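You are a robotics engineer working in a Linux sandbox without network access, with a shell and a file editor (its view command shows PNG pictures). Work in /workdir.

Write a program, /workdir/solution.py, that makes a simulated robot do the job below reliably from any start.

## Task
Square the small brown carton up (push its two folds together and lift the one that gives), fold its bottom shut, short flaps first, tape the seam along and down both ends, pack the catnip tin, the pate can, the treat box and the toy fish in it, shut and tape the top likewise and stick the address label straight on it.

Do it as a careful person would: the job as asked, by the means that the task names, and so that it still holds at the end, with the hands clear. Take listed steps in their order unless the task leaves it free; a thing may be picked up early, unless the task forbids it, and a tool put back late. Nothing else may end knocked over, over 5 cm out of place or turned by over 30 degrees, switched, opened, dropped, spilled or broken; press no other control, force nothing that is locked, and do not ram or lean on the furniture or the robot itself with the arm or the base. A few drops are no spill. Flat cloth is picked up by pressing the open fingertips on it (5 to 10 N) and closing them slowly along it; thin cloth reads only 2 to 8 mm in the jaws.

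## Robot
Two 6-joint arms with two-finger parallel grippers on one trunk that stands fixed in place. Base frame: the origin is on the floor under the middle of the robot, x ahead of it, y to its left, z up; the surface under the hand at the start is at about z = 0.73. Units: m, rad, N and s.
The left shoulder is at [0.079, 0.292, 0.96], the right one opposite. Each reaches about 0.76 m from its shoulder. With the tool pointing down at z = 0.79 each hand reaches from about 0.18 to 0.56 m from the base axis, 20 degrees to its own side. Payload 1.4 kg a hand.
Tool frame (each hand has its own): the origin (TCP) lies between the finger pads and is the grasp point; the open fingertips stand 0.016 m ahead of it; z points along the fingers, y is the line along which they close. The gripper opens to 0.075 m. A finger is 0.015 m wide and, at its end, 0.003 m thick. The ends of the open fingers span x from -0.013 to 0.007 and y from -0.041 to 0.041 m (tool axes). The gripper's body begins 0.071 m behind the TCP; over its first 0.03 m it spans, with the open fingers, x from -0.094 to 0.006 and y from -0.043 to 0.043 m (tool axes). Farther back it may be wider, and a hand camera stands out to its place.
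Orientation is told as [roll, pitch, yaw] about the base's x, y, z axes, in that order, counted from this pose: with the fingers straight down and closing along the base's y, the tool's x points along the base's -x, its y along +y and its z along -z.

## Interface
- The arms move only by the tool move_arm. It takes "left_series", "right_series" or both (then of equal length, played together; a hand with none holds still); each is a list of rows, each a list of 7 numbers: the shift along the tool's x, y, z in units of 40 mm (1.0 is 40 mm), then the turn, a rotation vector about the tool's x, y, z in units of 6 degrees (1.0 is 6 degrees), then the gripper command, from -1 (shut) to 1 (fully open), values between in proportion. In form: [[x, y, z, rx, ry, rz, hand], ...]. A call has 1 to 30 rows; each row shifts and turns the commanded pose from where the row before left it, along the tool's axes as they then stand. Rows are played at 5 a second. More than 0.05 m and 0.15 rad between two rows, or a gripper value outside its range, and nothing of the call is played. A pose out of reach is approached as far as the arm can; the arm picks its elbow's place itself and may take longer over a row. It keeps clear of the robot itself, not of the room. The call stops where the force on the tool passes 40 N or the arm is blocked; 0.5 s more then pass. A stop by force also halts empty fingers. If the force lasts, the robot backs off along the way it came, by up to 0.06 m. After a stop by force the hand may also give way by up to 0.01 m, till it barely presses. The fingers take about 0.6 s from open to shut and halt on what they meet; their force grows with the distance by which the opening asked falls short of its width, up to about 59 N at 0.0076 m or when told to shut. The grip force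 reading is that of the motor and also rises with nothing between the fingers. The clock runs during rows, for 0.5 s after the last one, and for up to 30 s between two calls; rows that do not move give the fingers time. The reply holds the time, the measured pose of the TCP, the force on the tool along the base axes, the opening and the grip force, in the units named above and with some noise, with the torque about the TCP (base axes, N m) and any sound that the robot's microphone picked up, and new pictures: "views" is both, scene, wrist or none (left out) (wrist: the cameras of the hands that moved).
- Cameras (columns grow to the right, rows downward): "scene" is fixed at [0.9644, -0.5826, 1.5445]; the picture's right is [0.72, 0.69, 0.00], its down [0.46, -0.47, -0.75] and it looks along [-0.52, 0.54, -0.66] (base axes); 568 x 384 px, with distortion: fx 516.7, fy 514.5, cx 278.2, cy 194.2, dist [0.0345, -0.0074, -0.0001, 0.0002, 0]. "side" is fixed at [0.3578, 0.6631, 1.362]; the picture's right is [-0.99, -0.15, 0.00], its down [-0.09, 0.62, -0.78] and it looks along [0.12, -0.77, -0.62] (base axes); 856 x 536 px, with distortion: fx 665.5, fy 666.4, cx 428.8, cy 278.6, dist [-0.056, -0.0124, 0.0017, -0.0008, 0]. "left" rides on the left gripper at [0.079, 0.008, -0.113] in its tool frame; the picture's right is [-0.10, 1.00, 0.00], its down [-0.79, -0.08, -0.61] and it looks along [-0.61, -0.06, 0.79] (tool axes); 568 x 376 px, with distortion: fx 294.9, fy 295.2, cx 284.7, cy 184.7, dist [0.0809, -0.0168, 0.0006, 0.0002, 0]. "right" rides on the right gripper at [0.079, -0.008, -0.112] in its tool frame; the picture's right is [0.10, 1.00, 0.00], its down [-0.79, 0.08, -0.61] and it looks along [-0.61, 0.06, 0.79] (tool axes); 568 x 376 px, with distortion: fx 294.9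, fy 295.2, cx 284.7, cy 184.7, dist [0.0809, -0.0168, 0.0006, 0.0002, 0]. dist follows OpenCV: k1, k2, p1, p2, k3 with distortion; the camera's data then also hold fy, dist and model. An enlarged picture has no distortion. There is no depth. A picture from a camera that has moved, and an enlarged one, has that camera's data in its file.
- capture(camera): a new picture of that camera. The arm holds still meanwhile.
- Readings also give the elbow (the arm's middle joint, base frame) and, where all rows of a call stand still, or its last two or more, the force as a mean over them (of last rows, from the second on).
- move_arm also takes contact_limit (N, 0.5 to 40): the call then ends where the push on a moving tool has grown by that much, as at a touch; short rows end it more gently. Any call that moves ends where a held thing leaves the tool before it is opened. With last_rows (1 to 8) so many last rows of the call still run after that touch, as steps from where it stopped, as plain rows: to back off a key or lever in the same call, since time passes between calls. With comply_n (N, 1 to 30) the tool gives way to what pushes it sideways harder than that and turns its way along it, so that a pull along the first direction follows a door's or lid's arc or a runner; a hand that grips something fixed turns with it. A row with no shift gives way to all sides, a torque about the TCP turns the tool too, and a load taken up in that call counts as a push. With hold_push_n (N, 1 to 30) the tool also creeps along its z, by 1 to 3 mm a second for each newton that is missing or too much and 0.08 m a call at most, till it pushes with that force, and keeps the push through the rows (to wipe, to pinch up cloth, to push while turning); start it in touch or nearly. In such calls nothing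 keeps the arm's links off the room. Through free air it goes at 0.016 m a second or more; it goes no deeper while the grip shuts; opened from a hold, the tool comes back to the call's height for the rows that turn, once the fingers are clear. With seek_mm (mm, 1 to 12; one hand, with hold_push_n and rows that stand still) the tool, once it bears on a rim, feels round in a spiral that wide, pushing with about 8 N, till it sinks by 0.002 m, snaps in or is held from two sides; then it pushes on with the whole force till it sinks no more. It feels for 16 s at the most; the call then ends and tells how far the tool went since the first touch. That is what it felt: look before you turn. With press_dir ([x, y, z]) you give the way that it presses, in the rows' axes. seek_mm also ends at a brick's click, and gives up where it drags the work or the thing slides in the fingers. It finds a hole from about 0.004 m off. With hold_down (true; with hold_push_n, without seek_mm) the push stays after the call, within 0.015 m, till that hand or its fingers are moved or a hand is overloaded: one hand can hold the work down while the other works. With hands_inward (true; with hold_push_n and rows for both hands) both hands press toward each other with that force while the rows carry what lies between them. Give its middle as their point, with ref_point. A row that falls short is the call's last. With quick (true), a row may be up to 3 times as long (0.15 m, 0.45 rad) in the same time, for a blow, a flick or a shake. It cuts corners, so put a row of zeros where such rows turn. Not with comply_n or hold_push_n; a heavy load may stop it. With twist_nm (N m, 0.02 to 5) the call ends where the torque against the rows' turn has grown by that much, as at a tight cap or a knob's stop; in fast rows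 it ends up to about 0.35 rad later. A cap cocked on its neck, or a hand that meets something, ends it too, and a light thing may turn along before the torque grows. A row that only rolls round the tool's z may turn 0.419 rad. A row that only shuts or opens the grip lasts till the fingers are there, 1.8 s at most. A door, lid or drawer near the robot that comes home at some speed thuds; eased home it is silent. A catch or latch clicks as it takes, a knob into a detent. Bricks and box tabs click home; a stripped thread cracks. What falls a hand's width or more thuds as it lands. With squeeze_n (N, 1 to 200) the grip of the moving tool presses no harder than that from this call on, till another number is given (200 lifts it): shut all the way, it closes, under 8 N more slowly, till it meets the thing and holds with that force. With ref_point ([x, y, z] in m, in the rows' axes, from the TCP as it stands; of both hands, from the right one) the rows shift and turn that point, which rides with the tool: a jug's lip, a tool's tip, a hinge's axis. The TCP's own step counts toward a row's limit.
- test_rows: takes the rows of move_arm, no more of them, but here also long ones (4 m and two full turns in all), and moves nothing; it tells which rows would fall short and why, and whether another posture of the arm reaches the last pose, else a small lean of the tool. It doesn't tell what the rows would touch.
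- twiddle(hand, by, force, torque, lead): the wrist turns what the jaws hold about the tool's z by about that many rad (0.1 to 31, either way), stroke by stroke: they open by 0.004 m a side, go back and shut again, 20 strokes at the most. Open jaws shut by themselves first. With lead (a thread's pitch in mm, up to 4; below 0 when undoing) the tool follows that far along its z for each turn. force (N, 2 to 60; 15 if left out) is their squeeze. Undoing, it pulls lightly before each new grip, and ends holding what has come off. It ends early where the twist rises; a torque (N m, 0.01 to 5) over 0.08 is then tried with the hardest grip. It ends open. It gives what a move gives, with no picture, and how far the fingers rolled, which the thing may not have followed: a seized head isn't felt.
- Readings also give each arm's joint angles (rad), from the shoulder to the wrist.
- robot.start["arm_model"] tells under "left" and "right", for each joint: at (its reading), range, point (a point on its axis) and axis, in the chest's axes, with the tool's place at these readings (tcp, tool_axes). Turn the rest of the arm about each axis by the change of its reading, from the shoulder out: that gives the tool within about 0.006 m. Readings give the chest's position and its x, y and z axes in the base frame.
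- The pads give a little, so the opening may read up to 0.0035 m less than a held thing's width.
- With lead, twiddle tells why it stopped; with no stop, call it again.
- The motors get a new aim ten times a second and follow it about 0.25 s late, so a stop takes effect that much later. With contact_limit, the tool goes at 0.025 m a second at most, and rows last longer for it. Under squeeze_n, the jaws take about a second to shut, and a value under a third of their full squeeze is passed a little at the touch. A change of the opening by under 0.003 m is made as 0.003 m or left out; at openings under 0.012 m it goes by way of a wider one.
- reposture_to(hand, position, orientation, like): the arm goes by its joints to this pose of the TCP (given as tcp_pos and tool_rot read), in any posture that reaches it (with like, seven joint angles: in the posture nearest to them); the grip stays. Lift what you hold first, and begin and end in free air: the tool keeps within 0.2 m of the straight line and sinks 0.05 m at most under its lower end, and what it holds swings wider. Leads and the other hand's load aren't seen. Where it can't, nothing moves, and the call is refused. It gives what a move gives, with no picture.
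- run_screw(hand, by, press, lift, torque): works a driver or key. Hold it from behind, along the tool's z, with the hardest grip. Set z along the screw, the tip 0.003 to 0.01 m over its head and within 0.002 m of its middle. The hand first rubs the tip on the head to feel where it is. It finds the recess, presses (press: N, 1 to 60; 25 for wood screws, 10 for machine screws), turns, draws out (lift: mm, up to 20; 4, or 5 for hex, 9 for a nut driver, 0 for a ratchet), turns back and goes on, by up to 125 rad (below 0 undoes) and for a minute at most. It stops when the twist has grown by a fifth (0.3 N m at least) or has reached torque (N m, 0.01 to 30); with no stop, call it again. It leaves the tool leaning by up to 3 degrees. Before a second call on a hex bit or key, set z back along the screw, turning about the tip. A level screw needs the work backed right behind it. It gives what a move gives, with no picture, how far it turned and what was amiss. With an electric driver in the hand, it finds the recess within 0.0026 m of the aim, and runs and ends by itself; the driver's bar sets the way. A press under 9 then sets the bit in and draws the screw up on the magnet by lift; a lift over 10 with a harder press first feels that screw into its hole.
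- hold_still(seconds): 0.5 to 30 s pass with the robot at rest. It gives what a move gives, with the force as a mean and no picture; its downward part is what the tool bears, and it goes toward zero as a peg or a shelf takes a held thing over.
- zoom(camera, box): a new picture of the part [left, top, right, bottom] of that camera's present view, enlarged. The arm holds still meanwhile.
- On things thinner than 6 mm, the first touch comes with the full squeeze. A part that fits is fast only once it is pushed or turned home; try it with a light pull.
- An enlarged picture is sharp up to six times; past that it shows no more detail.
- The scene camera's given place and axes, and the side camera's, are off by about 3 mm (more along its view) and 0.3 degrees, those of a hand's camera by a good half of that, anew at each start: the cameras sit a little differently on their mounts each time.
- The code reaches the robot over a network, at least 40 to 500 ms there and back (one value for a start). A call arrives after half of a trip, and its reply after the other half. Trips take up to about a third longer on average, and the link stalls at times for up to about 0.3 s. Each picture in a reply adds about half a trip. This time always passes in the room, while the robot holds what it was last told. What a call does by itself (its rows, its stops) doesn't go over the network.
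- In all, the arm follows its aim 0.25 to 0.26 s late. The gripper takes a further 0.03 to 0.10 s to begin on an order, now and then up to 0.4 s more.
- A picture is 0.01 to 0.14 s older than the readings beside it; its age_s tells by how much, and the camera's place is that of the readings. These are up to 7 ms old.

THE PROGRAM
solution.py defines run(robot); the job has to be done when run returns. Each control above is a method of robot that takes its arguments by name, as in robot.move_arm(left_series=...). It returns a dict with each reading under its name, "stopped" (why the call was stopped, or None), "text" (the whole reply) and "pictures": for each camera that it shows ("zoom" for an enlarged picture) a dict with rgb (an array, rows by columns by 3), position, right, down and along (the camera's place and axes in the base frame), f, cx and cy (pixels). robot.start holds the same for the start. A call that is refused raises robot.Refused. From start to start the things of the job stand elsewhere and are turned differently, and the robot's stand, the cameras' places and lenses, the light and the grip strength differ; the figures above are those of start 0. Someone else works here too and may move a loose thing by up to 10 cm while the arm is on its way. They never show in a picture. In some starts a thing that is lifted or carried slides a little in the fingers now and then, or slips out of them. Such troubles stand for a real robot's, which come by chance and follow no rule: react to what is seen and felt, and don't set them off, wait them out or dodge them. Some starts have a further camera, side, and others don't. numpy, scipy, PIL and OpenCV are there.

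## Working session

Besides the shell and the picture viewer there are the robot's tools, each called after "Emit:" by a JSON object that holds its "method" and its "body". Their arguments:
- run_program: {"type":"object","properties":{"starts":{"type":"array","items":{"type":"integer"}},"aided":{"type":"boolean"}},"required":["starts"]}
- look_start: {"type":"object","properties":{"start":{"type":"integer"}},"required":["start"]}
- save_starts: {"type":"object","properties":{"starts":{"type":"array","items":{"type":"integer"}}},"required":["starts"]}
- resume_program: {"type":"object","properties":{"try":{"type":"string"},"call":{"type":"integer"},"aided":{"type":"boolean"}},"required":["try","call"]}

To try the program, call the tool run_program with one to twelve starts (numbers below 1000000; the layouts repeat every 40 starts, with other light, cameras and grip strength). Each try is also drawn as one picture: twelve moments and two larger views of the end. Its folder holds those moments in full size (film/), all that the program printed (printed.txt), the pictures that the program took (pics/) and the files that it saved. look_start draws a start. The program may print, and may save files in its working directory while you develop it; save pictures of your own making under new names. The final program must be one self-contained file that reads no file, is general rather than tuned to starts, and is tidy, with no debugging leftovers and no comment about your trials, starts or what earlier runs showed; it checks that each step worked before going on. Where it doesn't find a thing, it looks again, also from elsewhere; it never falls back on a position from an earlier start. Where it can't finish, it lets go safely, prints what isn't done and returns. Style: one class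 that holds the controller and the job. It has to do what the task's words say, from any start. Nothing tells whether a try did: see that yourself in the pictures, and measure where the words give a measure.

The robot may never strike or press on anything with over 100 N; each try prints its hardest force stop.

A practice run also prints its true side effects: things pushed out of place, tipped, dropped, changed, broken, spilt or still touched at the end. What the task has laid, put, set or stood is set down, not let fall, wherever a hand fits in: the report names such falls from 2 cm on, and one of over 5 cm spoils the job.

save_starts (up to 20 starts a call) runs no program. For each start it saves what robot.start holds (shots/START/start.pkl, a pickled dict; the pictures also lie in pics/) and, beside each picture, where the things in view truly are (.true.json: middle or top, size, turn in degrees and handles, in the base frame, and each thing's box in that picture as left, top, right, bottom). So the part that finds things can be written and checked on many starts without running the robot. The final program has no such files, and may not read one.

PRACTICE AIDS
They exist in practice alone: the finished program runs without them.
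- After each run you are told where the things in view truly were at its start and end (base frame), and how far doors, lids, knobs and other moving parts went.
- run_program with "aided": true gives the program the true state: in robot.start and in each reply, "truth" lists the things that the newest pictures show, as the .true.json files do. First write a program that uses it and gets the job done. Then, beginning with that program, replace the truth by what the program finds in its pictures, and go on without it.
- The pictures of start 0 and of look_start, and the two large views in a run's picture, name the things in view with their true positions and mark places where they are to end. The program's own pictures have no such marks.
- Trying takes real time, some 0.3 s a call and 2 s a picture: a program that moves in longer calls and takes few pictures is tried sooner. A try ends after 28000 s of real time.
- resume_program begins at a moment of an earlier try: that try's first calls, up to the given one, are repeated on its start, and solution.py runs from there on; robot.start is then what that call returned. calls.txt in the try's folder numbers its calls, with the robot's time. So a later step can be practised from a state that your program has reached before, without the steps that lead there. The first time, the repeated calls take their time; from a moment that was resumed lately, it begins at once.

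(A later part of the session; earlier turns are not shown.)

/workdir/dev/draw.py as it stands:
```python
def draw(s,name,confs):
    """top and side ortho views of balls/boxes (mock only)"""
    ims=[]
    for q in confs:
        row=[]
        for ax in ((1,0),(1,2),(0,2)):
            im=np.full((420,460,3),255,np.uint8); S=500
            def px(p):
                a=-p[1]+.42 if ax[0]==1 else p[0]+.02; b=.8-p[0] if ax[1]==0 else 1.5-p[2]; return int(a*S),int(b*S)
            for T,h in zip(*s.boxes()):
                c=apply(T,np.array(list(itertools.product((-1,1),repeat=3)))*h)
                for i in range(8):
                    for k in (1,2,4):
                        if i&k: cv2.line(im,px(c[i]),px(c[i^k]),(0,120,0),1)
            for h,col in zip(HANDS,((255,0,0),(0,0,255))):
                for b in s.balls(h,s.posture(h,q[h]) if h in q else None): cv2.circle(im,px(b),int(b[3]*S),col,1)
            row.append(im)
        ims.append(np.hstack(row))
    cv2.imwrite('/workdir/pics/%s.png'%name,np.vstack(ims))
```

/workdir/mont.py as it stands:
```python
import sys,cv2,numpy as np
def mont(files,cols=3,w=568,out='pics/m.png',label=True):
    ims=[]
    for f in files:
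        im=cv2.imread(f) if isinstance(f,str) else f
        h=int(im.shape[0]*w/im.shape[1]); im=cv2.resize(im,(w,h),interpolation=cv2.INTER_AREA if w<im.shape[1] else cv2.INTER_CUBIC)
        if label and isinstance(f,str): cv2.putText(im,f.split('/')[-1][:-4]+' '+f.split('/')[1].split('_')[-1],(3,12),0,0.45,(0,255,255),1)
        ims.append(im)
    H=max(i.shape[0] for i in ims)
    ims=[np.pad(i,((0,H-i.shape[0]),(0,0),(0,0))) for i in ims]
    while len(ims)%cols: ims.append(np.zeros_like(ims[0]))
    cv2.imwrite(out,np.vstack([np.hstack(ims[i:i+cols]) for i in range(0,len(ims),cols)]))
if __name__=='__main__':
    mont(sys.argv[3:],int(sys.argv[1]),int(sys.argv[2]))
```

```bash
cd /workdir && cat src/50_control.py src/55_planning.py src/15_bodies.py
```

```text
class Packer:
    """The controller of both arms and the job that they do."""

    def __init__(self, robot):
        self.robot = robot
        self.reply = robot.start
        self.command = {h: read_pose(self.reply, h) for h in HANDS}
        self.goal = {h: joints_for(h, self.command[h]) for h in HANDS}
        self.opening = {h: FULL_OPENING for h in HANDS}
        self.drift = {h: np.zeros(6) for h in HANDS}  # the way each joint last moved, -1 to 1
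        self.trim = {h: np.zeros(6) for h in HANDS}
        self.push = {}  # by hand: a force to exert, and its place in the tool's frame
        self.carried = {}  # by hand: a thing's name, and the tool's pose in that thing's frame
        self.errors = {h: np.zeros(16) for h in HANDS}
        self.mount = {h: inverse(self.command[h]) @ stated_pose(self.reply["pictures"][h]) for h in HANDS}
        self.tint, self.lens, self.pictures = dict.fromkeys(HANDS), {}, []
        self.things, self.mislaid = {}, []
        self.solids = {"table": [(pose((0.7, 0, MAT - 0.02)), vec(0.55, 1, 0.02))],
                       "stand": [(pose(middle), vec(*half)) for middle, half in STAND]}
        self.front, self.side = 0.15, 0.6  # the mat's near and left edges
        self.shear, self.flaps = FLAT, np.zeros((2, 4))
        self.carton_seen = self.taped = self.label_laid = self.label_pressed = False
        self.gun_home = self.gun_rest = self.label_hold = None

    # ------------------------------------------------------------ where the hands are

    def effort(self, hand, q):
        """Joint torques for what the hand carries and pushes."""
        forces = [self.push[hand]] if hand in self.push else []
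        if hand in self.carried:
            name, grasp = self.carried[hand]
            forces.append((WEIGHT[name] * Z, apply(inverse(grasp), GUN_BALANCE * (name == GUN))))
        return sum((force @ jacobian(hand, q, point)[:3] for force, point in forces), np.zeros(6))

    def joints(self, hand):
        q = joints_for(hand, read_pose(self.reply, hand))
        return q - BACKLASH * self.drift[hand] - FLEX * self.effort(hand, q)

    def here(self, hand):
        """Where the tool truly is."""
        return true_pose(hand, self.joints(hand), self.errors[hand])

    def aim(self, hand):
        """Where the tool was last sent."""
        return true_pose(hand, self.goal[hand], self.errors[hand])

    def solve(self, hand, T):
        return true_joints(hand, T, self.errors[hand])

    # ------------------------------------------------------------ moving

    def order(self, hand, q):
        """The pose to command so that the joints come to rest at q."""
        q = np.clip(q + max(JOINT_LOW[2] - q[2], 0) * vec(0, -0.5, 1, -0.5, 0, 0), JOINT_LOW, JOINT_HIGH)
        step = q - self.goal[hand]
        drift = np.clip(self.drift[hand] + step / 0.004, -1, 1)
        self.trim[hand] = self.trim[hand] * np.exp(-abs(step) / 0.3 - abs(drift - self.drift[hand]))
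        self.goal[hand], self.drift[hand] = q, drift
        weight, effort = own_weight(hand, q), self.effort(hand, q)
        friction = FRICTION + FRICTION_PER_NM * abs(weight) + BACKLASH
        lead = SAG * weight + effort * (1 / STIFFNESS + FLEX) + 0.9 * friction * drift + self.trim[hand]
        return chain(hand, np.clip(q + lead, JOINT_LOW, JOINT_HIGH))[0]

    def send(self, tracks, again=3, **options):
        """Play joint tracks of equal length, one entry a row.

        A call also ends at a mere jolt, or when something slides between the jaws. The rest is then played,
        unless a hand is off its way or has lost what it held, and the reason of the stop is returned.
        """
        require(min(joint_margin(q) for track in tracks.values() for q in track) > -0.3, "a pose is out of reach")
        self.carton_seen = False
        rows, entry_of_row = {h: [] for h in tracks}, []
        for index, entries in enumerate(zip(*tracks.values())):
            orders = {h: self.order(h, q) for h, q in zip(tracks, entries)}
            parts = 1 + int(max(max(np.divide(apart(self.command[h], T), (0.048, 0.145))) for h, T in orders.items()))
            entry_of_row += [index] * parts
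            for hand, T in orders.items():
                begin = self.command[hand]
                for part in range(1, parts + 1):
                    reached = blend(begin, T, part / parts)
                    step = inverse(self.command[hand]) @ reached
                    grip = -1 if hand in self.carried else np.clip(2 * self.opening[hand] / FULL_OPENING - 1, -1, 1)
                    rows[hand].append(np.r_[step[:3, 3] / 0.04, rotvec(step[:3, :3]) / np.radians(6), grip].tolist())
                    self.command[hand] = reached
        for first in range(0, len(entry_of_row), 30):
            self.reply = self.robot.move_arm(**{h + "_series": r[first:first + 30] for h, r in rows.items()}, **options)
            stop = self.reply["stopped"] or "".join(re.findall("out of reach.*", self.reply["text"]))
            if not stop:
                continue
            tracks = {h: tracks.get(h, [self.goal[h]] * (entry_of_row[-1] + 1)) for h in HANDS}
            self.take_up(anchored="now the measured one" in stop)
            row = re.search(r"row (\d+)", stop)
            index = entry_of_row[min(first + int(row[1]), len(entry_of_row)) - 1] if row else -1
            astray = max(apart(self.here(h), true_pose(h, tracks[h][index], self.errors[h]))[0] for h in HANDS)
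            require(again and (astray < 0.03 or "left the tool" in stop), f"a move did not finish: {stop}")
            for hand in list(self.carried):
                self.reply = self.robot.hold_still(seconds=1)
                self.check_hold(hand)
            rest = {h: [*track[index:], track[-1]] for h, track in tracks.items()}
            return self.send(rest, again - 1, **options) or stop

    def take_up(self, anchored):
        """Go on from where a stopped call has left both hands."""
        for hand in HANDS:
            self.drift[hand], self.trim[hand] = np.zeros(6), np.zeros(6)
            self.command[hand], self.goal[hand] = read_pose(self.reply, hand), self.joints(hand)
            if not anchored:
                with contextlib.suppress(self.robot.Refused):
                    self.robot.reposture_to(hand=hand, position=self.reply[hand + "_tcp_pos"],
                                            orientation=self.reply[hand + "_tool_rot"])

    def move(self, speed=0.12, **paths):
        """Take each named hand in straight lines through a pose or a list of poses, in step."""
        paths = {h: [self.aim(h)] + (p if isinstance(p, list) else [p]) for h, p in paths.items()}
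        tracks = {h: [] for h in paths}
        for leg in range(len(next(iter(paths.values()))) - 1):
            length = max(max(np.multiply(apart(p[leg], p[leg + 1]), (1, 0.25))) for p in paths.values())
            count = max(1, int(np.ceil(length / (0.2 * speed) - 0.01)))
            for hand, p in paths.items():
                tracks[hand] += [self.solve(hand, blend(p[leg], p[leg + 1], (i + 1) / count)) for i in range(count)]
        return self.send(tracks)

    def turn_joints(self, **ends):
        count = 2 + int(max(np.max(abs(q - self.goal[h])) for h, q in ends.items()) / 0.1)
        self.send({h: np.linspace(self.goal[h], q, count + 1)[1:] for h, q in ends.items()})

    def stay(self, *hands, rows=1, **options):
        """Give the hands time, and their present push and opening."""
        self.send({h: [self.goal[h]] * rows for h in hands}, **options)

    def settle(self, *hands, point=TIP * Z, within=0.0015, tries=4):
        """Work off what friction has left between a point of each tool and its aim.

        Joints go on in their last direction where that will do, as turning one back is less exact.
        """
        scale = vec(1, 1, 1, 0.07, 0.07, 0.07)
        for _ in range(tries):
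            late = []
            for hand in hands:
                here, aim, q = self.here(hand), self.aim(hand), self.joints(hand)
                error = scale * np.r_[apply(aim, point) - apply(here, point), rotvec(aim[:3, :3] @ here[:3, :3].T)]
                if norm(error) < within:
                    continue
                way = np.where(self.drift[hand] < 0, -1.0, 1.0)
                J = scale[:, None] * jacobian(hand, q, point) * way
                steps = nnls(np.vstack([np.c_[J, -J], np.diag([0.03] * 6 + [0.12] * 6)]), np.r_[error, np.zeros(12)])[0]
                onward, back = np.minimum(steps[:6], 0.04), np.minimum(steps[6:], 0.04)
                turned = back > 0.0025
                self.trim[hand] = np.where(turned, q - self.goal[hand] - way * back, self.trim[hand] + way * onward)
                self.drift[hand] = np.where(turned, -way, np.where(onward > 0.001, way, self.drift[hand]))
                late.append(hand)
            if not late:
                return
            self.stay(*late)

    def grip(self, squeeze=200, **openings):
        """Set the jaws of each named hand and give them time."""
        self.opening.update(openings)
        self.stay(*openings, rows=2, squeeze_n=squeeze)

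    def jaws(self, hand):
        return self.reply[hand + "_opening"]

    def lag(self, hand):
        """From where the fingertips are to where they were sent."""
        return apply(self.aim(hand), TIP * Z) - apply(self.here(hand), TIP * Z)

    # ------------------------------------------------------------ choosing poses and ways

    def posture(self, hand, T):
        """Joint angles for a pose, good enough for planning. Near full stretch they have to be exact."""
        errors = self.errors[hand]
        q = joints_for(hand, shifted(T, -errors[6:9] - errors[12:15])) - errors[:6]
        return self.solve(hand, T) if q[2] < 1.1 and joint_margin(q) > 0 else q

    def held_balls(self, hand):
        if hand not in self.carried:
            return np.zeros((0, 4))
        name, grasp = self.carried[hand]
        if name in HELD_BALLS:
            return placed(inverse(grasp), HELD_BALLS[name])
        middle, half = PARTS[name][0]
        return placed(inverse(grasp), outline(2 * half[0], 2 * half[1], middle[2] - half[2]))

    def balls(self, hand, q=None):
        errors = self.errors[hand]
        opening = GRIPPED[self.carried[hand][0]] if hand in self.carried else self.opening[hand]
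        carried = np.vstack([hand_balls(hand, opening), self.held_balls(hand)])
        balls = arm_balls(hand, (self.goal[hand] if q is None else q) + errors[:6], carried)
        return balls + np.r_[errors[6:9] + errors[12:15], 0]

    def boxes(self, *but, also=()):
        """Everything that is in the way, the table first."""
        return stacked([box for name, boxes in self.solids.items() if name not in but for box in boxes] + list(also))

    def ease(self, hand, poses, boxes, arms=(), least=-np.inf):
        """1 where the joints and the arm have all the room they need in these poses, under 0 where they have none.

        The fingertips and what they hold may touch the table. The reckoning is cut short once it is under `least`.
        """
        postures = [self.posture(hand, T) for T in poses]
        offsets = self.errors[hand][:6] * (0, 0, 0, 1, 1, 1)
        ease = min(1, min(joint_margin(q + offset) for q in postures for offset in (0, offsets)) / EASY_MARGIN)
        for q in postures:
            if ease <= least:
                break
            balls = self.balls(hand, q)
            gaps = ball_gaps(balls, boxes)
            gaps[0, :12] += np.repeat((1, 0.018, 0.008), 4)
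            gaps[0, HAND_BALLS:-LINK_BALLS] = 1
            ease = min(ease, min([gaps.min()] + [gap_between(balls, arm) for arm in arms]) / EASY_GAP)
        return ease

    @staticmethod
    def best(rate, *choices, enough=0.97):
        """The best rating and the picks that give it, one from each list; the first that are good `enough` will do."""
        top, chosen = -np.inf, None
        for picks in itertools.product(*choices):
            rating = rate(top + 0.02, *picks)
            if rating > top + 0.02:
                top, chosen = rating, picks
            if top >= enough:
                break
        return top, chosen

    def pick(self, hand, plan, *choices, but=(), also=(), enough=0.97):
        """The choices for which `plan` gives the easiest poses."""
        boxes = self.boxes(*but, also=also)
        ease, picks = self.best(lambda least, *p: self.ease(hand, plan(*p), boxes, least=least),
                                *choices, enough=enough)
        self.note("pick", hand, round(ease, 2), picks)  #dev
        require(ease >= 0, f"the {hand} arm has no room for its next move")
        return picks

    def way_room(self, hand, stops, boxes, arm, least):
        """By how much an arm has more room than it needs on its way through these postures."""
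        legs = [np.linspace(a, b, 1 + int(abs(b - a) @ JOINT_REACH / 0.015), endpoint=False)
                for a, b in zip(stops, stops[1:])]
        way = np.vstack(legs + [stops[-1]])

        def gap(q):
            balls = self.balls(hand, q)
            return min(ball_gaps(balls, boxes).min(), gap_between(balls, arm))

        count = np.arange(len(way))
        needs = np.minimum(np.minimum(gap(way[0]) + 0.002 * count, gap(way[-1]) + 0.002 * count[::-1]) - 0.004, 0.025)
        room = np.inf
        for i in np.argsort(count % 4, kind="stable"):
            room = min(room, gap(way[i]) - needs[i])
            if room <= least:
                break
        return room

    def route(self, hand, end):
        """The shortest way of an arm to a posture round whatever is in the way: its spare room, and its stops."""
        begin, boxes, arm = self.goal[hand], self.boxes(), self.balls(OTHER[hand])
        lifts = [lift * vec(0, -1, 0, 0, 0, 0) for lift in (0, 0.15, 0.3, 0.5, 0.8)]
        detours = np.random.default_rng(0).normal(vec(0, -0.3, 0, 0, 0, 0), 0.4, (200, 6))
        ways = [[begin + a, end + b] for a in lifts for b in lifts] + [[(begin + end) / 2 + d] for d in detours[:100]]
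        ways += [[begin + a / 2, end + b / 2] for a, b in zip(detours, detours[::-1])]
        ways = [np.array([begin, *np.clip(way, JOINT_LOW, JOINT_HIGH), end]) for way in ways]
        ways = [stops for stops in ways if min(map(joint_margin, stops[1:-1])) > -0.01]
        most, chosen = -np.inf, None
        for stops in sorted(ways, key=lambda stops: norm(np.diff(stops, axis=0) * JOINT_REACH, axis=1).sum()):
            room = self.way_room(hand, stops, boxes, arm, most)
            if room > most:
                most, chosen = room, stops
            if most >= 0:
                break
        return most, chosen

    def travel(self, hand, end):
        room, stops = self.route(hand, end)
        if room < 0: self.note("travel", hand, "room", room)  #dev
        require(room > -0.02, f"the {hand} arm finds no free way")
        legs = [np.linspace(a, b, 2 + int(abs(b - a).max() / 0.1))[1:] for a, b in zip(stops, stops[1:])]
        self.send({hand: np.vstack(legs)})

    def reach(self, hand, T, within=0.004):
        self.travel(hand, self.solve(hand, T))
        self.settle(hand, within=within, tries=3)

    def park(self, *hands):
        """Take arms out of the way; one that is boxed in by the other goes second."""
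        away = [hand for hand in hands if not np.allclose(self.goal[hand], PARKED * MIRROR[hand])]
        if len(away) == 2 and self.route(away[0], PARKED * MIRROR[away[0]])[0] < 0:
            away.sort(key=lambda hand: -self.route(hand, PARKED * MIRROR[hand])[0])
        for hand in away:
            self.travel(hand, PARKED * MIRROR[hand])


# ---------------------------------------------------------------- bodies
# Arms and what they hold are balls (x, y, z, radius); other things are boxes (pose, half size).

def hand_balls(hand, opening):
    """Balls that cover a gripper and its camera, in the tool's frame, fingertips first."""
    finger = FINGER_BALLS + vec(0, opening / 2, 0, 0)
    return np.vstack([np.stack([finger, finger * vec(1, -1, 1, 1)], 1).reshape(-1, 4),
                      BODY_BALLS * vec(1, SIGN[hand], 1, 1)])


def placed(T, balls):
    return np.column_stack([apply(T, balls[:, :3]), balls[:, 3]])


def arm_balls(hand, q, carried):
    """Balls that cover an arm in posture q, with those that its tool carries first."""
    T, points, axes = chain(hand, q)
    links = np.vstack([points[4] + np.outer((0.045, 0.072), axes[4]), np.linspace(points[3], points[2], 6),
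                       points[2] + np.outer((0.18, 0.36), points[1] - points[2])])
    return np.vstack([placed(T, carried), np.column_stack([links, [0.034] * 2 + [LINK_RADIUS] * 8])])


def ball_gaps(balls, boxes):
    """The gaps from each of the stacked boxes to each ball."""
    frames, halves = boxes
    beyond = abs((balls[None, :, :3] - frames[:, None, :3, 3]) @ frames[:, :3, :3]) - halves[:, None]
    return norm(np.maximum(beyond, 0), axis=2) + np.minimum(beyond.max(2), 0) - balls[:, 3]


def stacked(boxes):
    return [np.array(part) for part in zip(*boxes)]


def box_corners(boxes):
    signs = np.array(list(itertools.product((-1, 1), repeat=3)))
    return np.array([apply(T, signs * half) for T, half in boxes])


def outline(length, width, height):
    """Points round a level rectangle, as balls of no size."""
    x, y = (np.linspace(-size / 2, size / 2, 2 + int(size / 0.025)) for size in (length, width))
    return np.array([(a, b, height, 0) for a in x for b in y if abs(a) == length / 2 or abs(b) == width / 2])


def gap_between(a, b):
    """The gap between two arms, less the berth that the robot itself keeps round their links."""
    radii = [balls[:, 3] + LINK_BERTH * (balls[:, 3] == LINK_RADIUS) for balls in (a, b)]
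    return np.min(cdist(a[:, :3], b[:, :3]) - radii[0][:, None] - radii[1])


def carton_panels(K, shear, flaps):
    """The four walls, then the flaps of the end that is worked on, then the other flaps; long and short in turn.

    K has x along the long walls and z toward the end that is worked on. A panel's y points out of the carton.
    """
    c, s = np.cos(shear), np.sin(shear)
    long = level(-WIDTH / 2 * c, -WIDTH / 2 * s - BOARD / 2, 0, np.pi), LENGTH / 2, LONG_HINGE
    short = level(LENGTH / 2 + BOARD / 2 * s, -BOARD / 2 * c, 0, np.pi + shear), WIDTH / 2, SHORT_HINGE
    sides = [(K @ half_turn @ T, half, hinge) for half_turn in (np.eye(4), np.diag([-1.0, -1, 1, 1]))
             for T, half, hinge in (long, short)]
    panels = [(T, vec(half, BOARD / 2, hinge)) for T, half, hinge in sides]
    for end, angles in zip((1, -1), flaps):
        panels += [(T @ pose(end * hinge * Z, rot(end * angle * X)) @ pose(end * FLAP / 2 * Z),
                    vec(half - SLOT, BOARD / 2, FLAP / 2)) for (T, half, hinge), angle in zip(sides, angles)]
    return panels
```

```bash
cd /workdir && tail -30 runs/075_start92/printed.txt | cut -c1-220; ls runs/075_start92 | head -20; grep -n "def gun_grasp" -A12 src/*.py; grep -n "def gun_at" -A22 src/*.py | cut -d- -f3-; grep -n "def hovering" -A4 src/*.py; grep -n "^def " src/10_geometry.py
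```

```text
calls.txt
ck_1.pkl
ck_2.pkl
ck_3.pkl
ck_4.pkl
ck_5.pkl
ck_6.pkl
ck_7.pkl
data.pkl
film
film.png
log.pkl
notes.txt
pics
printed.txt
s0163_pinch_side.jpg
s0165_mid_side.jpg
s0167_up_side.jpg
s0186_fold2_side.jpg
s0205_crease_side.jpg
src/10_geometry.py:136:def gun_grasp(flipped, tilt=0.0):
src/10_geometry.py-137-    """Tool pose in the gun's frame; flipped, the camera is toward the roller. The fingers `tilt` toward the roller."""
src/10_geometry.py-138-    along = 0.05 if flipped else 0.026 + 0.045 * tilt
src/10_geometry.py-139-    return pose((along, 0, -0.009), rot(-tilt * Y) @ DOWN @ rot(flipped * np.pi * Z))
src/10_geometry.py-140-
src/10_geometry.py-141-
src/10_geometry.py-142-def gun_at(run, tilt=None):
src/10_geometry.py-143-    """The gun's pose in the seam's frame once its roller has `run` so far past the middle, and the normal there.
src/10_geometry.py-144-
src/10_geometry.py-145-    The handle tilts ahead toward the far end, so that the blade keeps off the tape.
src/10_geometry.py-146-    """
src/10_geometry.py-147-    turn = np.sign(run) * np.clip((abs(run) - SEAM_END) / ROLLER_RADIUS, 0, SQUARE)
src/10_geometry.py-148-    normal = vec(np.sin(turn), 0, np.cos(turn))
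src/10_geometry.py:142:def gun_at(run, tilt=None):
    """The gun's pose in the seam's frame once its roller has `run` so far past the middle, and the normal there.

    The handle tilts ahead toward the far end, so that the blade keeps off the tape.
    """
    turn = np.sign(run) * np.clip((abs(run) - SEAM_END) / ROLLER_RADIUS, 0, SQUARE)
    normal = vec(np.sin(turn), 0, np.cos(turn))
    touch = vec(np.clip(run, -SEAM_END, SEAM_END), 0, min(0, SEAM_END + ROLLER_RADIUS * SQUARE - abs(run)))
    R = rot((tilt or np.interp(run, (0, 0.1), (0.1, 0.88))) * Y) @ np.stack([-Z, -X, Y], 1)
    return pose(touch + ROLLER_RADIUS * normal - R @ ROLLER, R), normal


def run_at(place):
    """How far a roller at this place in the seam's frame has come along its way."""
    return np.sign(place[0]) * (min(abs(place[0]), CORNER) + max(0, 0.009 - place[2]))


def label_grasp(skew, pitch, flip):
    """Tool pose in the label's frame that pinches its free end, or a corner there if the fingers are skewed."""
    tip = vec(-0.015, -0.026 * np.clip(skew / 0.6, -1, 1), 0)
    return pose(-0.028 * X, rot(pitch * Y)) @ tool(tip, heading(skew), flip * Z) @ pose(0.002 * X)


src/10_geometry.py:110:def hovering(T, height=HOVER):
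src/10_geometry.py-111-    return [T, shifted(T, height * Z)]
src/10_geometry.py-112-
src/10_geometry.py-113-
src/10_geometry.py-114-def stowed(name):
3:def require(condition, complaint):
10:def vec(*values):
14:def unit(v):
18:def heading(angle):
22:def wrap(angle, period=2 * np.pi):
26:def rot(v):
30:def rotvec(R):
34:def pose(p=(0, 0, 0), R=np.eye(3)):
40:def level(x, y, z, yaw):
44:def yaw_of(T):
48:def inverse(T):
52:def apply(T, points):
56:def shifted(T, by):
60:def blend(A, B, t):
65:def apart(A, B):
71:def tool(tip, along, closing):
78:def pad_on(hand, point, across, tilt, lean, opening):
87:def grasp_on(name, yaw, tilt=0.0, lean=0.0):
93:def grasp_yaws(name):
97:def stances_of(name):
106:def is_on_edge(T):
110:def hovering(T, height=HOVER):
114:def stowed(name):
122:def fold_pose(K, first, hand, shear, skew):
136:def gun_grasp(flipped, tilt=0.0):
142:def gun_at(run, tilt=None):
154:def run_at(place):
159:def label_grasp(skew, pitch, flip):
165:def press_pose(along, across, bearing, tilt):
170:def dabs(place, spots, tilt, bearing, roll):
178:def chain(hand, q):
200:def joints_for(hand, T):
217:def joint_margins(q):
230:def joint_margin(q):
234:def jacobian(hand, q, point=(0, 0, 0)):
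240:def own_weight(hand, q):
250:def base_error(hand, q, twist):
259:def link_errors(hand, q, errors):
263:def true_pose(hand, q, errors):
268:def true_joints(hand, T, errors):
277:def fit_arm(hand, sights, mount, grid_shift):
307:def read_pose(reply, hand):
```

```bash
cd /workdir && cat dev/devlib.py; cat build.py; cat dev/e41.py
```

```text
import pickle, base64, zlib, traceback
np.set_printoptions(precision=3, suppress=True, linewidth=220)
import os; MOCK=os.getcwd().startswith('/tmp/mock')
PATIENCE=7; Trouble=RuntimeError; NOISE=float(os.environ.get("NOISE",0)); RNG=np.random.default_rng(int(os.environ.get("SEED",0))+sum(map(ord,os.getcwd())))
DATA=[]; QUIET=False
class Tap:
    """Counts calls, logs them, keeps the newest truth."""
    def __init__(s, robot): s.r=robot; s.start=robot.start; s.Refused=robot.Refused; s.n=0; s.truth={}; s.log=[]; s.owner=None; s.t=0; s.shots=dict.fromkeys(HANDS,0); s.cartons={}
    def __getattr__(s, name):
        def f(**k):
            r=getattr(s.r,name)(**k); s.n+=1; s.t=r.get('time',s.t)
            if r.get('pictures'):
                for t in r.get('truth') or []: s.truth[t['name']]=dict(t,call=s.n)
                for h in HANDS: s.shots[h]+=h in r['pictures']
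                C={t['name'].replace('small brown carton','').strip():t for t in r.get('truth') or []}
                if sum(k.endswith(('flap','wall')) for k in C)>=4: s.cartons,s.carton_call=C,s.n
            o=s.owner
            if 'time' in r: s.log.append(dict(n=s.n,r={a:b for a,b in r.items() if a not in('pictures','truth')},cmd=dict(o.command),goal=dict(o.goal),drift=dict(o.drift),moved=[h for h in HANDS if h+'_series' in k]))
            odd=[l for l in r.get('text','').split('\n') if not l.startswith(('time','stops so far','left_','right_','chest','left joints allow','right joints allow','heard: rip')) and 'of its own' not in l and l.strip()]
            if odd and name!='capture': o.note('TEXT',' | '.join(odd)[:400])
            return r
        return f
class Dev(Packer):
    def __init__(s, robot):
        s.out=open('notes.txt','w'); tap=Tap(robot); tap.owner=s
        if STATE:
            s.__dict__.update(pickle.loads(zlib.decompress(base64.b64decode(STATE)))); s.robot=tap; tap.n=s.calls; s.reply=s.reply if MOCK else robot.start
        else: Packer.__init__(s,tap)
    def note(s,*a):
        a=[[round(float(y),2) if isinstance(y,float) else y for y in x] if isinstance(x,(list,tuple)) else x for x in a]
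        print('[%d %.0fs]'%(s.robot.n,s.robot.t),*[round(float(x),4) if isinstance(x,float) else x for x in a],file=s.out,flush=True)
        if MOCK and a and isinstance(a[0],str) and a[0] in('near','RANGE','pick','travel','TROUBLE'): print(' ',s.robot.n,*a)
    def mark(s,name):
        s.reply=s.robot.hold_still(seconds=0.5); s.calls=s.robot.n
        d={k:v for k,v in s.__dict__.items() if k not in('robot','out')}; d['pictures']=[]; d['lens']={h:{k:v for k,v in p.items() if k not in('rgb','layers')} for h,p in s.lens.items()}
        pickle.dump(d,open('ck_%s.pkl'%name,'wb'))
    def w(s,*p): return vec(*p)+s.off
    def record(s,kind,arg,pics):
        meta=[dict({k:v for k,v in p.items() if k not in('rgb','layers')},hidden=cv2.imencode('.png',p['hidden'].astype(np.uint8))[1]) for p in pics]
        for p in pics: cv2.imwrite('w_%s_%d.jpg'%p['id'],p['rgb'][:,:,::-1],[cv2.IMWRITE_JPEG_QUALITY,96,cv2.IMWRITE_JPEG_SAMPLING_FACTOR,cv2.IMWRITE_JPEG_SAMPLING_FACTOR_444])
        DATA.append(dict(kind=kind,arg=arg,pics=meta,n=s.robot.n,state=pickle.loads(pickle.dumps({k:getattr(s,k,None) for k in('things','shear','flaps','carried','front','side','end','step','mount')})),here={h:s.here(h) for h in HANDS}))
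    def snap(s,name,at=None,size=0.5,cams=('scene','side')):
        cams=[c for c in (cams if len(cams)>1 else ('side','scene')) if c in s.robot.start['pictures']][:len(cams)]
        for c in cams:
            if at is None: p=s.robot.capture(camera=c)['pictures'][c]
            else:
                if not hasattr(s,'fixed'): s.fixed={}
                if c not in s.fixed:
                    p=s.robot.capture(camera=c)['pictures'][c]; s.fixed[c]=dict(p,pose=stated_pose(p),rgb=None,shape=p['rgb'].shape)
                p=s.fixed[c]; u,v=project(p,vec(*at)); H,W=p['shape'][:2]; r=min(W/2,p['f']*size/2/np.linalg.norm(p['pose'][:3,3]-at))
                u=np.clip(u,r,W-r); v=np.clip(v,r*H/W,H-r*H/W)
                p=s.robot.zoom(camera=c,box=[int(u-r),int(v-r*H/W),int(u+r),int(v+r*H/W)])['pictures']['zoom']
            cv2.imwrite('s%04d_%s_%s.jpg'%(s.robot.n,name,c),p['rgb'][:,:,::-1])
        s.tell(name,len(cams))
    def tell(s,name,back=2):
        T={k:t for k,t in s.robot.truth.items() if t['call']>s.robot.n-back}; o=[]
        for k,t in sorted(T.items()):
            k=k.replace('small brown carton','').strip()
            if 'now' in t: o.append('%s=%.0f'%(''.join(x[0] for x in k.split()[:2]),t['now']))
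            elif k in getattr(s,'watch',('','red tape gun')) or k not in('','red tape gun','inside','catnip tin','pate can','treat box','toy fish','address label','label feeder'): o.append('%s%s y%s t%s'%(k,t.get('centre'),t.get('yaw'),t.get('tilt')))
        s.note('SNAP',name,' '.join(o))
    def jaws(s,h): return .05 if MOCK else Packer.jaws(s,h)
    def here(s,h): return s.aim(h) if MOCK else Packer.here(s,h)
    def troubled(s,c):
        s.note('TROUBLE',c,' < '.join(x.split()[-1] for x in re.findall(r'line \d+, in \w+',traceback.format_exc())[::-1])); s.snap('trouble',(.45,.05,.85),.8,('scene',))
        s.troubles=getattr(s,'troubles',0)+('not where it was' not in c and 'not in the hand' not in c)
        if s.troubles>=PATIENCE: raise KeyError('too much trouble')
    def send(s,tracks,*a,**o):
        W={}
        for h in tracks:
            q=min(tracks[h],key=joint_margin)
            if joint_margin(q)<0: s.note('RANGE',h,q.round(2))
        if MOCK and hasattr(s,'solids'):
            for i in range(len(next(iter(tracks.values())))):
                A={h:s.balls(h,tracks[h][i] if h in tracks else None) for h in HANDS}
                W['arms']=min(W.get('arms',1),gap_between(*A.values()))
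                for h in tracks:
                    for k,b in s.solids.items():
                        if k!='carton': W[h+' '+k]=min(W.get(h+' '+k,1),ball_gaps(A[h][12:HAND_BALLS] if k=='table' or k in GRIPPED or s.label_hold else A[h],stacked(b)).min())
            W={k:round(v*1000) for k,v in W.items() if v<.001}
            if W: s.note('near',W)
        return Packer.send(s,tracks,*a,**o)
    def keep(s,name,p): pickle.dump(p,open('p_%s.pkl'%name,'wb')); return p
    def err(s,name,*hands):
        for h in hands:
            A,B=s.here(h),s.aim(h); s.note(name,h,'tip',apply(A,TIP*Z),'err mm',((apply(A,TIP*Z)-apply(B,TIP*Z))*1000).round(1),'deg',np.degrees(rotvec(A[:3,:3]@B[:3,:3].T)).round(1),'F',s.reply[h+'_contact_force'],'open',s.reply[h+'_opening'])
def run(robot):
    s=Truthful(robot)
    try: experiment(s)
    except Exception:
        s.note('FAIL',' < '.join(re.findall(r'line \d+, in \w+',traceback.format_exc())[::-1]),traceback.format_exc().strip().split('\n')[-1]); s.err('end',*HANDS); s.snap('end',(.45,.05,.85),.8)
        if MOCK: print(traceback.format_exc()[-900:])
    s.note('END'); pickle.dump(s.robot.log,open('log.pkl','wb')); pickle.dump(DATA,open('data.pkl','wb'))
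def truths(s,since,key=None):
    get=lambda:{k.replace('small brown carton','').strip():t for k,t in s.robot.truth.items() if t['call']>since}
    if (key not in get()) if key else sum(k.endswith(('flap','wall')) for k in get())<4: s.robot.capture(camera='scene')
    return get()
def carton_truth(s,T):
    th=[t['now'] if k!='back wall' else 180-t['now'] for k,t in T.items() if k.endswith('wall')]; th=np.radians(th[0] if th else 90); c,n,t=np.cos(th),np.sin(th),.00175
    W=dict(front=vec(0,0,0),left=vec(.105-.075*c+t*n,.075*n+t*(1+c),0),right=vec(-.105-.075*c-t*n,.075*n+t*(1-c),0),back=vec(-.15*c,.15*n+2*t,0)); m=sum(W.values())/4; P=[];Q=[]
    for k,e in T.items():
        a=(k or 'front wall').split()
        if a[-1]=='wall': P.append(W[a[0]]-m); Q.append(e['centre'])
        if a[-1]=='flap': P.append(W[a[0]]-m+Z*(1 if a[1]=='top' else -1)*(.0507 if a[0] in('front','back') else .047)); Q.append(e['pivot'])
    P,Q=np.array(P),np.array(Q); R=Rotation.align_vectors(Q-Q.mean(0),P-P.mean(0))[0].as_matrix()
    K=pose(s.w(*(Q.mean(0)-R@P.mean(0))),R); A={k.replace('small brown carton ',''):t for k,t in s.robot.truth.items()}
    F=np.radians([[A.get('%s %s flap'%(a,e),{}).get('now',0) for a in ('front','left','back','right')] for e in ('top','bottom')])
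    if s.end=='bottom': K,F=K@pose(R=rot(np.pi*Y)),F[::-1,[0,3,2,1]]
    else: th=np.pi-th; F[1]=np.pi/2
    old=s.things.get(CARTON,pose(R=np.stack([-Y,Z,-X],1)))
    if (K[2,1]<0 if th<.3 else np.trace(K[:3,:2].T@old[:3,:2])<0): K,F=K@level(0,0,0,np.pi),np.roll(F,2,axis=1)
    return K,th,F
def thing_truth(s,name,t):
    yaw=np.radians(t['yaw'])
    if name==GUN: return level(*s.w(*t['handles'][0]),yaw)
    if name==FEEDER: return level(*s.w(*t['centre']),yaw+np.pi/2)@inverse(ON_FEEDER)
    old=yaw_of(s.things[name]) if name in s.things else 0
    return level(*s.w(*t['centre'][:2],t['foot_top_z'][0]),old if name in ROUND else yaw if name==FISH else old+wrap(yaw+np.pi/2-old,np.pi))
KEY={GUN:'red tape gun',FEEDER:LABEL}
class Truthful(Dev):
    """perception drives; in aided runs it is compared with the truth and overruled where it is far off"""
    def attempt(s,f,*a):
        n=s.robot.n
        if MOCK: return None
        if 'truth' not in s.robot.start: return f(s,*a) and None
        try: f(s,*a)
        except Trouble as e: s.note('BAD',str(e))
        return n
    def check(s,name,n):
        if n is None: return
        k=KEY.get(name,name); T=truths(s,n,k)
        if k not in T: return s.note('no truth',name)
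        G=thing_truth(s,name,T[k]); P=s.things.get(name,np.eye(4)); d,a=apart(G,P); bad=d>.006 or a>.1
        for r in DATA:
            if r['n']>n: r.setdefault('truth',{}).setdefault(name,G)
        if bad or d>.003 or a>.04: s.note('BAD' if bad else 'off',name,((P-G)[:3,3]*1000).round(),round(np.degrees(a),1),'tilt',T[k]['tilt'])
        if bad:
            s.remember(name,G)
            if name==FEEDER: s.remember(LABEL,G@ON_FEEDER)
    def check_carton(s,n):
        if n is None: return
        if not MOCK and s.robot.carton_call<getattr(s,'touched',0): return s.note('no truth')
        K,th,F=carton_truth(s,truths(s,n) if MOCK else s.robot.cartons); P=s.things.get(CARTON,np.eye(4)); d,a=apart(K,P); e=max(d/.006,a/.05,abs(th-s.shear)/.09,abs(F-s.flaps)[0].max()/.14*(K[2,2]>.5))
        for r in DATA:
            if r['n']>n: r.setdefault('truth',{}).setdefault(CARTON,(K,th,F))
        if e>.5: s.note('BAD' if e>1 else 'off','carton',K[:3,3],'yaw %.0f up %.2f shear %.0f'%(np.degrees(yaw_of(K)),K[2,2],np.degrees(th)),np.degrees(F).round().astype(int).ravel())
        if e>1: s.shear,s.flaps=th,F; s.remember(CARTON,K)
        s.carton_seen=True
    def park(s,*hands):
        if MOCK or 'truth' not in s.robot.start: return Dev.park(s,*hands)
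        for h in hands:
            if not MOCK and 'truth' in s.robot.start and CARTON in s.things and np.linalg.norm(s.aim(h)[:3,3]-s.things[CARTON][:3,3])<.33 and s.step>1:
                s.touched=s.robot.n-4; s.robot.capture(camera='scene')
            Dev.park(s,h)
    def survey(s):
        s.end='bottom'; s.off=np.zeros(3)
        if MOCK:
            s.turn_joints(left=PARKED,right=PARKED*MIRROR[RIGHT]); s.opening={h:0. for h in HANDS}; s.lens={h:s.look(h) for h in HANDS}; n=0; L=s.robot.start['layout']; s.front,s.side=L['front'],L['side']; s.remember(CARD,L['card']); s.solids['table']=[(pose((s.front+.415,s.side-.725,MAT-.02)),vec(.44,.735,.02))]
        else: n=s.attempt(Dev.survey)
        if n is None: return
        if not MOCK: s.off=np.median([s.things[k][:3,3]-s.robot.truth[k]['centre'] for k in SIZE if k in s.things],0)*(1,1,0); s.note('offset',s.off,s.grid_shift)
        for name in (FEEDER,GUN,*SIZE): s.check(name,n)
        s.gun_home=s.things[GUN]; s.check_carton(n)
    def see(s,name,hand): s.check(name,s.attempt(Dev.see,name,hand))
    def find(s,name,near):
        if s.gun_home is None: return Dev.find(s,name,near)
        s.check(name,s.attempt(Dev.find,name,near))
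    def see_carton(s):
        if not s.carton_seen:
            if MOCK: s.park(*[h for h in HANDS if h not in s.carried])
            s.check_carton(s.attempt(Dev.see_carton))
        s.carton_seen=True; return True
    def see_packed(s,name): return s.see_carton() and s.is_packed(name) if MOCK else Dev.see_packed(s,name)
    def gun_slide(s): return 0 if MOCK else Dev.gun_slide(s)
    def see_tape(s):
        return MOCK or Dev.see_tape(s) or 'truth' in s.robot.start and s.robot.truth['small brown carton front %s flap'%s.end]['now']>85 and not s.note('BAD tape')
    def label_waits(s): return not s.label_laid if MOCK else Dev.label_waits(s)
    def see_label(s):
        if MOCK: s.see_carton(); return s.things[LABEL][2,3]>.82
        return Dev.see_label(s)
"""build.py [experiment.py [checkpoint.pkl]]: no argument builds the final program."""
import sys,glob,base64,zlib,pickle
src=''.join(open(f).read() for f in sorted(glob.glob('/workdir/src/*.py')))
if len(sys.argv)==1:
    src=''.join(l for l in src.splitlines(True) if not l.rstrip().endswith('#dev'))
else:
    st=''
    if len(sys.argv)>2:
        b=open(sys.argv[2],'rb').read(); st=base64.b64encode(zlib.compress(b)).decode(); print('resume at call',pickle.loads(b)['calls'])
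    src+=open('/workdir/dev/devlib.py').read()+open('/workdir/dev/draw.py').read()+open(sys.argv[1]).read()+'\nSTATE=%r\n'%st
open('/workdir/solution.py','w').write(src); compile(src,'solution.py','exec')
def experiment(s):
    s.watch=(*SIZE,'address label'); s.step=0
    s.survey(); s.step=1
    top=shifted(s.things[FEEDER],FEEDER_HEIGHT*Z)
    for name in SIZE:
        T=s.things[name]; s.note('EMPTY',name,MOCK or s.see_on_feeder(name,top[:3,3])); s.remember(name,T)
    s.clear_mat(); s.step=2; s.mark('2')
    rng=np.random.default_rng(int(abs(s.robot.start['left_tcp_pos'][1])*1e4))
    for name in (FISH,CAN,BOX,TIN):
        T=s.things[name]; s.opening[RIGHT]=GRIPPED[name]+.022; boxes=s.boxes(name,FEEDER,LABEL); hi=-9
        spot=rng.uniform(-.04,.04,2)
        for i in range(600):
            G=grasp_on(name,rng.choice(grasp_yaws(name)),rng.uniform(-.7,.3)); P=top@level(*spot,.002,rng.uniform(0,6.3))
            e=min(s.ease(RIGHT,hovering(T@G),s.boxes(name),least=hi),s.ease(RIGHT,hovering(P@G),boxes,least=hi))
            if e>hi: hi,best=e,(G,P)
            if hi>.3: break
        s.note('setup',name,hi,best[1][:3,3],np.degrees(yaw_of(best[1])))
        if hi<0: continue
        try:
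            s.pick_up(RIGHT,name,best[0]); s.put_down(RIGHT,best[1]); s.park(RIGHT); s.snap('put',best[1][:3,3],.3,('scene',))
            if not MOCK: s.remember(name,level(*best[1][:2,3]+.03,MAT,0))
            s.find(name,best[1][:3,3]+.03)
        except RuntimeError as e: s.note('setup failed',str(e)); s.back_off()
        s.achieve(lambda: s.is_aside(name), lambda: s.set_aside(name), tries=4, park=False); s.snap('after',best[1][:3,3],.5,('scene',))
    s.note('label',s.label_waits())
```

```bash
cd /workdir && tail -32 runs/075_start92/notes.txt | cut -c1-230; ls runs/075_start92/s0* | tail; grep -c "tape gun is not in the hand" runs/0*/notes.txt | grep -v ':0'; grep -h "see grip" runs/07*/notes.txt | awk '{print $NF}' | sort -n | uniq -c
```

```text
[426 1205s] see tape gun 0.36 [0.443 0.067] 76 
[426 1205s] TROUBLE the tape gun is nowhere to be seen find < attempt < find < see < attempt < see < pick_up < take_gun < carry < achieve
[427 1205s] SNAP trouble 
[427 1205s] pick gun 1 [True, 0]
[430 1222s] see tape gun 0.05 [0.465 0.268] -138 
[432 1230s] see tape gun 0.39 [0.561 0.129] 137 
[435 1240s] see tape gun 0.35 [0.412 0.071] 62 
[437 1250s] see tape gun 0.36 [0.444 0.066] 76 
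[439 1260s] see tape gun 0.19 [ 0.549 -0.247] 0 
[442 1275s] see tape gun 0.14 [ 0.345 -0.424] -28 
[445 1290s] see tape gun 0.36 [0.443 0.066] 76 
[447 1300s] see tape gun 0.32 [0.345 0.118] 25 
[449 1309s] see tape gun 0.35 [0.444 0.067] 76 
[449 1309s] TROUBLE the tape gun is nowhere to be seen find < attempt < find < see < attempt < see < pick_up < take_gun < carry < achieve
[450 1309s] SNAP trouble 
[450 1309s] pick gun 1 [True, 0]
[453 1326s] see tape gun 0.05 [0.468 0.27 ] -138 
[455 1334s] see tape gun 0.39 [0.559 0.128] 136 
[458 1344s] see tape gun 0.34 [0.435 0.066] 72 
[460 1353s] see tape gun 0.36 [0.444 0.066] 76 
[462 1363s] see tape gun 0.19 [ 0.553 -0.256] -1 
[465 1378s] see tape gun 0.15 [ 0.409 -0.397] -40 
[468 1393s] see tape gun 0.35 [0.444 0.066] 76 
[470 1403s] see tape gun 0.33 [0.338 0.128] 20 
[472 1413s] see tape gun 0.35 [0.444 0.066] 76 
[472 1413s] TROUBLE the tape gun is nowhere to be seen find < attempt < find < see < attempt < see < pick_up < take_gun < carry < achieve
[473 1413s] SNAP trouble 
[473 1413s] FAIL line 2694, in troubled < line 2586, in achieve < line 2269, in lay_gun < line 2346, in raise_gun < line 2390, in tape_seam < line 2583, in achieve < line 2439, in tape_end < line 2834, in experiment < line 2716, i
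[473 1413s] end left tip [0.46  0.321 1.11 ] err mm [ 1.1 -0.6  5.7] deg [ 0.1 -0.7 -0.1] F [-1.2, -0.5, -2.1] open 0.0
[473 1413s] end right tip [ 0.491 -0.547  1.051] err mm [-3.3  0.8  2.6] deg [-0.3 -0.6 -0.4] F [0.3, -0.7, 0.8] open 0.0
[476 1413s] SNAP end 
[476 1413s] END
runs/075_start92/s0308_trouble_side.jpg
runs/075_start92/s0331_trouble_side.jpg
runs/075_start92/s0358_trouble_side.jpg
runs/075_start92/s0381_trouble_side.jpg
runs/075_start92/s0404_trouble_side.jpg
runs/075_start92/s0427_trouble_side.jpg
runs/075_start92/s0450_trouble_side.jpg
runs/075_start92/s0473_trouble_side.jpg
runs/075_start92/s0475_end_scene.jpg
runs/075_start92/s0476_end_side.jpg
runs/069_start60/notes.txt:1
runs/069_start79/notes.txt:1
runs/070_start81/notes.txt:1
runs/075_start92/notes.txt:1
      1 -5
      1 -3
      5 -2
     16 -1
     33 0
     28 1
     10 2
      6 3
      2 4
      2 6
      1 7
      1 8
      1 11
      1 12
      1 20
```

```bash
cd /workdir && for r in 069_start60 069_start79 070_start81 075_start92; do echo == $r; grep -n -B6 -A5 "tape gun is not in the hand" runs/$r/notes.txt | cut -c1-260; done; python3 mont.py 2 700 runs/075_start92/s0475_end_scene.jpg runs/075_start92/s0476_end_side.jpg; cat w/g9.txt
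```

```text
== 069_start60
301-[793 2049s] see carton 0.72 [0.404 0.049 0.784] yaw 25 up 1 shear 90 [90. 96. 90. 92.]
302-[793 2049s] tape [30 22 25 16 24 16 25 16 28 17 30 22 35 28 41 35 47 42 52 48] [37 40 39 45 46 48 51 53 56 53 60 56 62 60 65 62 66 62 65 66]
303-[794 2051s] DONE tape_end real 3206 cpu 189
304-[794 2051s] pick left 0.69 [0.15]
305-[797 2062s] see tape gun 0.65 [0.24  0.519] -68 
306-[805 2079s] TEXT stopped in row 12 (left hand): the held thing left the tool; the commanded pose is now the measured one
307:[806 2081s] TROUBLE the tape gun is not in the hand check_hold < send < send < travel < reach < put_down < carry < achieve
308-[807 2081s] SNAP trouble 
309-[809 2086s] see tape gun 0.68 [0.271 0.482] -50 
310-[809 2086s] pick left 1 [0.3]
311-[812 2093s] see tape gun 0.6 [0.273 0.484] -51 
312-[823 2115s] see tape gun 0.6 [0.31  0.374] -3 
== 069_start79
274-[750 1674s] pick shift 1 [1, 0, 'left', 4, 1]
275-[762 1706s] see carton 0.75 [ 0.397 -0.015  0.784] yaw 29 up 1 shear 90 [ 48. 104.  55.  97.]
276-[762 1706s] pick shift 1 [1, 0, 'left', 4, 1]
277-[774 1740s] see carton 0.75 [ 0.399 -0.016  0.784] yaw 30 up 1 shear 90 [ 48. 104.  55.  96.]
278-[776 1749s] see tape gun 0.7 [0.216 0.592] -58 
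279-[784 1763s] TEXT stopped in row 14 (left hand): the held thing left the tool; the commanded pose is now the measured one
280:[785 1764s] TROUBLE the tape gun is not in the hand check_hold < send < send < travel < reach < tape_seam < achieve
281-[786 1764s] SNAP trouble 
282-[791 1779s] see tape gun 0.78 [0.533 0.473] -117 
283-[795 1791s] see carton 0.75 [ 0.399 -0.015  0.784] yaw 30 up 1 shear 90 [ 48. 104.  55.  96.]
284-[795 1791s] pick place 0.25 False [ 0.36 -0.06] 0.55 now -0.15
285-[795 1791s] pick shift 1 [1, 0, 'left', 4, 1]
== 070_start81
115-[380 897s] shut right tip [0.442 0.053 0.893] err mm [ -2.6 -12.1 -21.2] deg [-4.1  2.9 -3.2] F [1.6, 2.9, 11.0] open 0.0747
116-[381 898s] shut right tip [0.443 0.052 0.893] err mm [ -2.2 -11.3 -18.1] deg [-3.8  2.9 -3.4] F [2.8, 3.0, 17.6] open 0.075
117-[381 898s] TROUBLE the long flaps do not close require < shut_long_flaps < tape_seam < achieve
118-[382 898s] SNAP trouble 
119-[384 907s] travel left room -0.0059
120-[385 912s] TEXT heard: thud | stopped in row 17 (left hand): the held thing left the tool; the commanded pose is now the measured one
121:[386 914s] TROUBLE the tape gun is not in the hand check_hold < send < send < travel < reach < put_down < back_off < achieve
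122-[387 914s] SNAP trouble 
123-[391 925s] see carton 0.74 [ 0.4   -0.002  0.859] yaw 39 up 1 shear 90 [ 17. 100.  40.  95.]
124-[391 925s] pick place 0.83 False [0.4  0.04] 0.4 now -0.26
125-[391 925s] pick shift 1 [1, 0.3, 'right', 6, 1]
126-[401 960s] see tape gun 0.17 [0.521 0.213] -170 
== 075_start92
81-[287 646s] see grip 0.28 12
82-[287 646s] travel left room -0.0042
83-[294 662s] see tape gun 0.66 [0.35  0.556] -74 
84-[297 666s] see tape gun 0.73 [0.35  0.555] -74 
85-[305 677s] travel left room -0.0042
86-[306 686s] TEXT heard: thud | stopped in row 28 (left hand): the held thing left the tool; the commanded pose is now the measured one
87:[307 688s] TROUBLE the tape gun is not in the hand check_hold < send < send < travel < reach < raise_gun < tape_seam < achieve
88-[308 688s] SNAP trouble 
89-[313 704s] see tape gun 0.39 [0.56  0.128] 136 
90-[316 714s] see tape gun 0.36 [0.435 0.066] 72 
91-[318 723s] see tape gun 0.37 [0.444 0.066] 76 
92-[320 733s] see tape gun 0.19 [ 0.549 -0.248] 0 
```

View /workdir/pics/m.png

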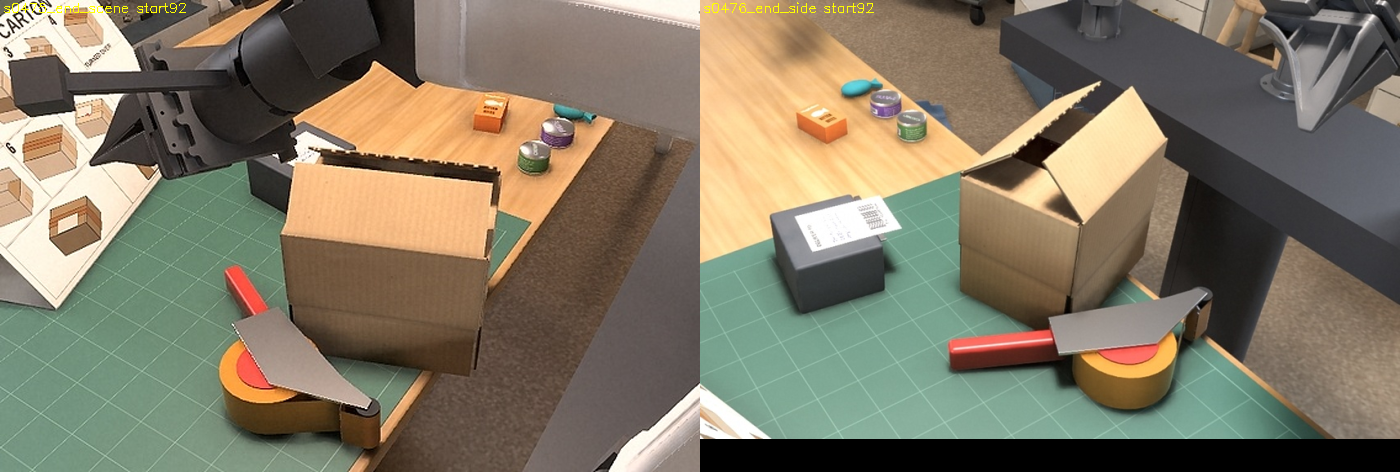

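```bash
cd /workdir && ls runs/070_start81/s0* | tail -5; python3 mont.py 2 700 $(ls runs/070_start81/s0387* runs/070_start81/s*end* | head -2); cat w/g9.txt; sed -n 85,112p src/10_geometry.py
```

```text
runs/070_start81/s0421_trouble_side.jpg
runs/070_start81/s0422_trouble_side.jpg
runs/070_start81/s0423_trouble_side.jpg
runs/070_start81/s0425_end_scene.jpg
runs/070_start81/s0426_end_side.jpg


def grasp_on(name, yaw, tilt=0.0, lean=0.0):
    """Tool pose in the frame of one of the goods. The camera is toward `yaw`; `tilt` raises it."""
    R = rot(yaw * Z) @ rot(lean * X) @ rot(-tilt * Y) @ rot(np.pi * X)
    return pose((0.005 * (name == FISH), 0, max(SIZE[name][2] - 0.014, 0.011)), R) @ pose((0.002, 0, -0.008))


def grasp_yaws(name):
    return np.arange(0, 2 * np.pi, np.pi / 9 if name in ROUND else np.pi)


def stances_of(name):
    """The poses in which a thing may have come to rest over a point of the table: flat, on edge or on end."""
    if name not in (TIN, CAN, BOX):
        return [np.eye(4)]
    length, width, height = SIZE[name]
    return [np.eye(4)] + [pose((0, height / 2, tall / 2), rot(SQUARE * X) @ rot(turn * Z))
                          for tall, turn in {width: 0, length: SQUARE}.items()]


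def is_on_edge(T):
    return bool(T[2, 2] < 0.5)


def hovering(T, height=HOVER):
    return [T, shifted(T, height * Z)]
```

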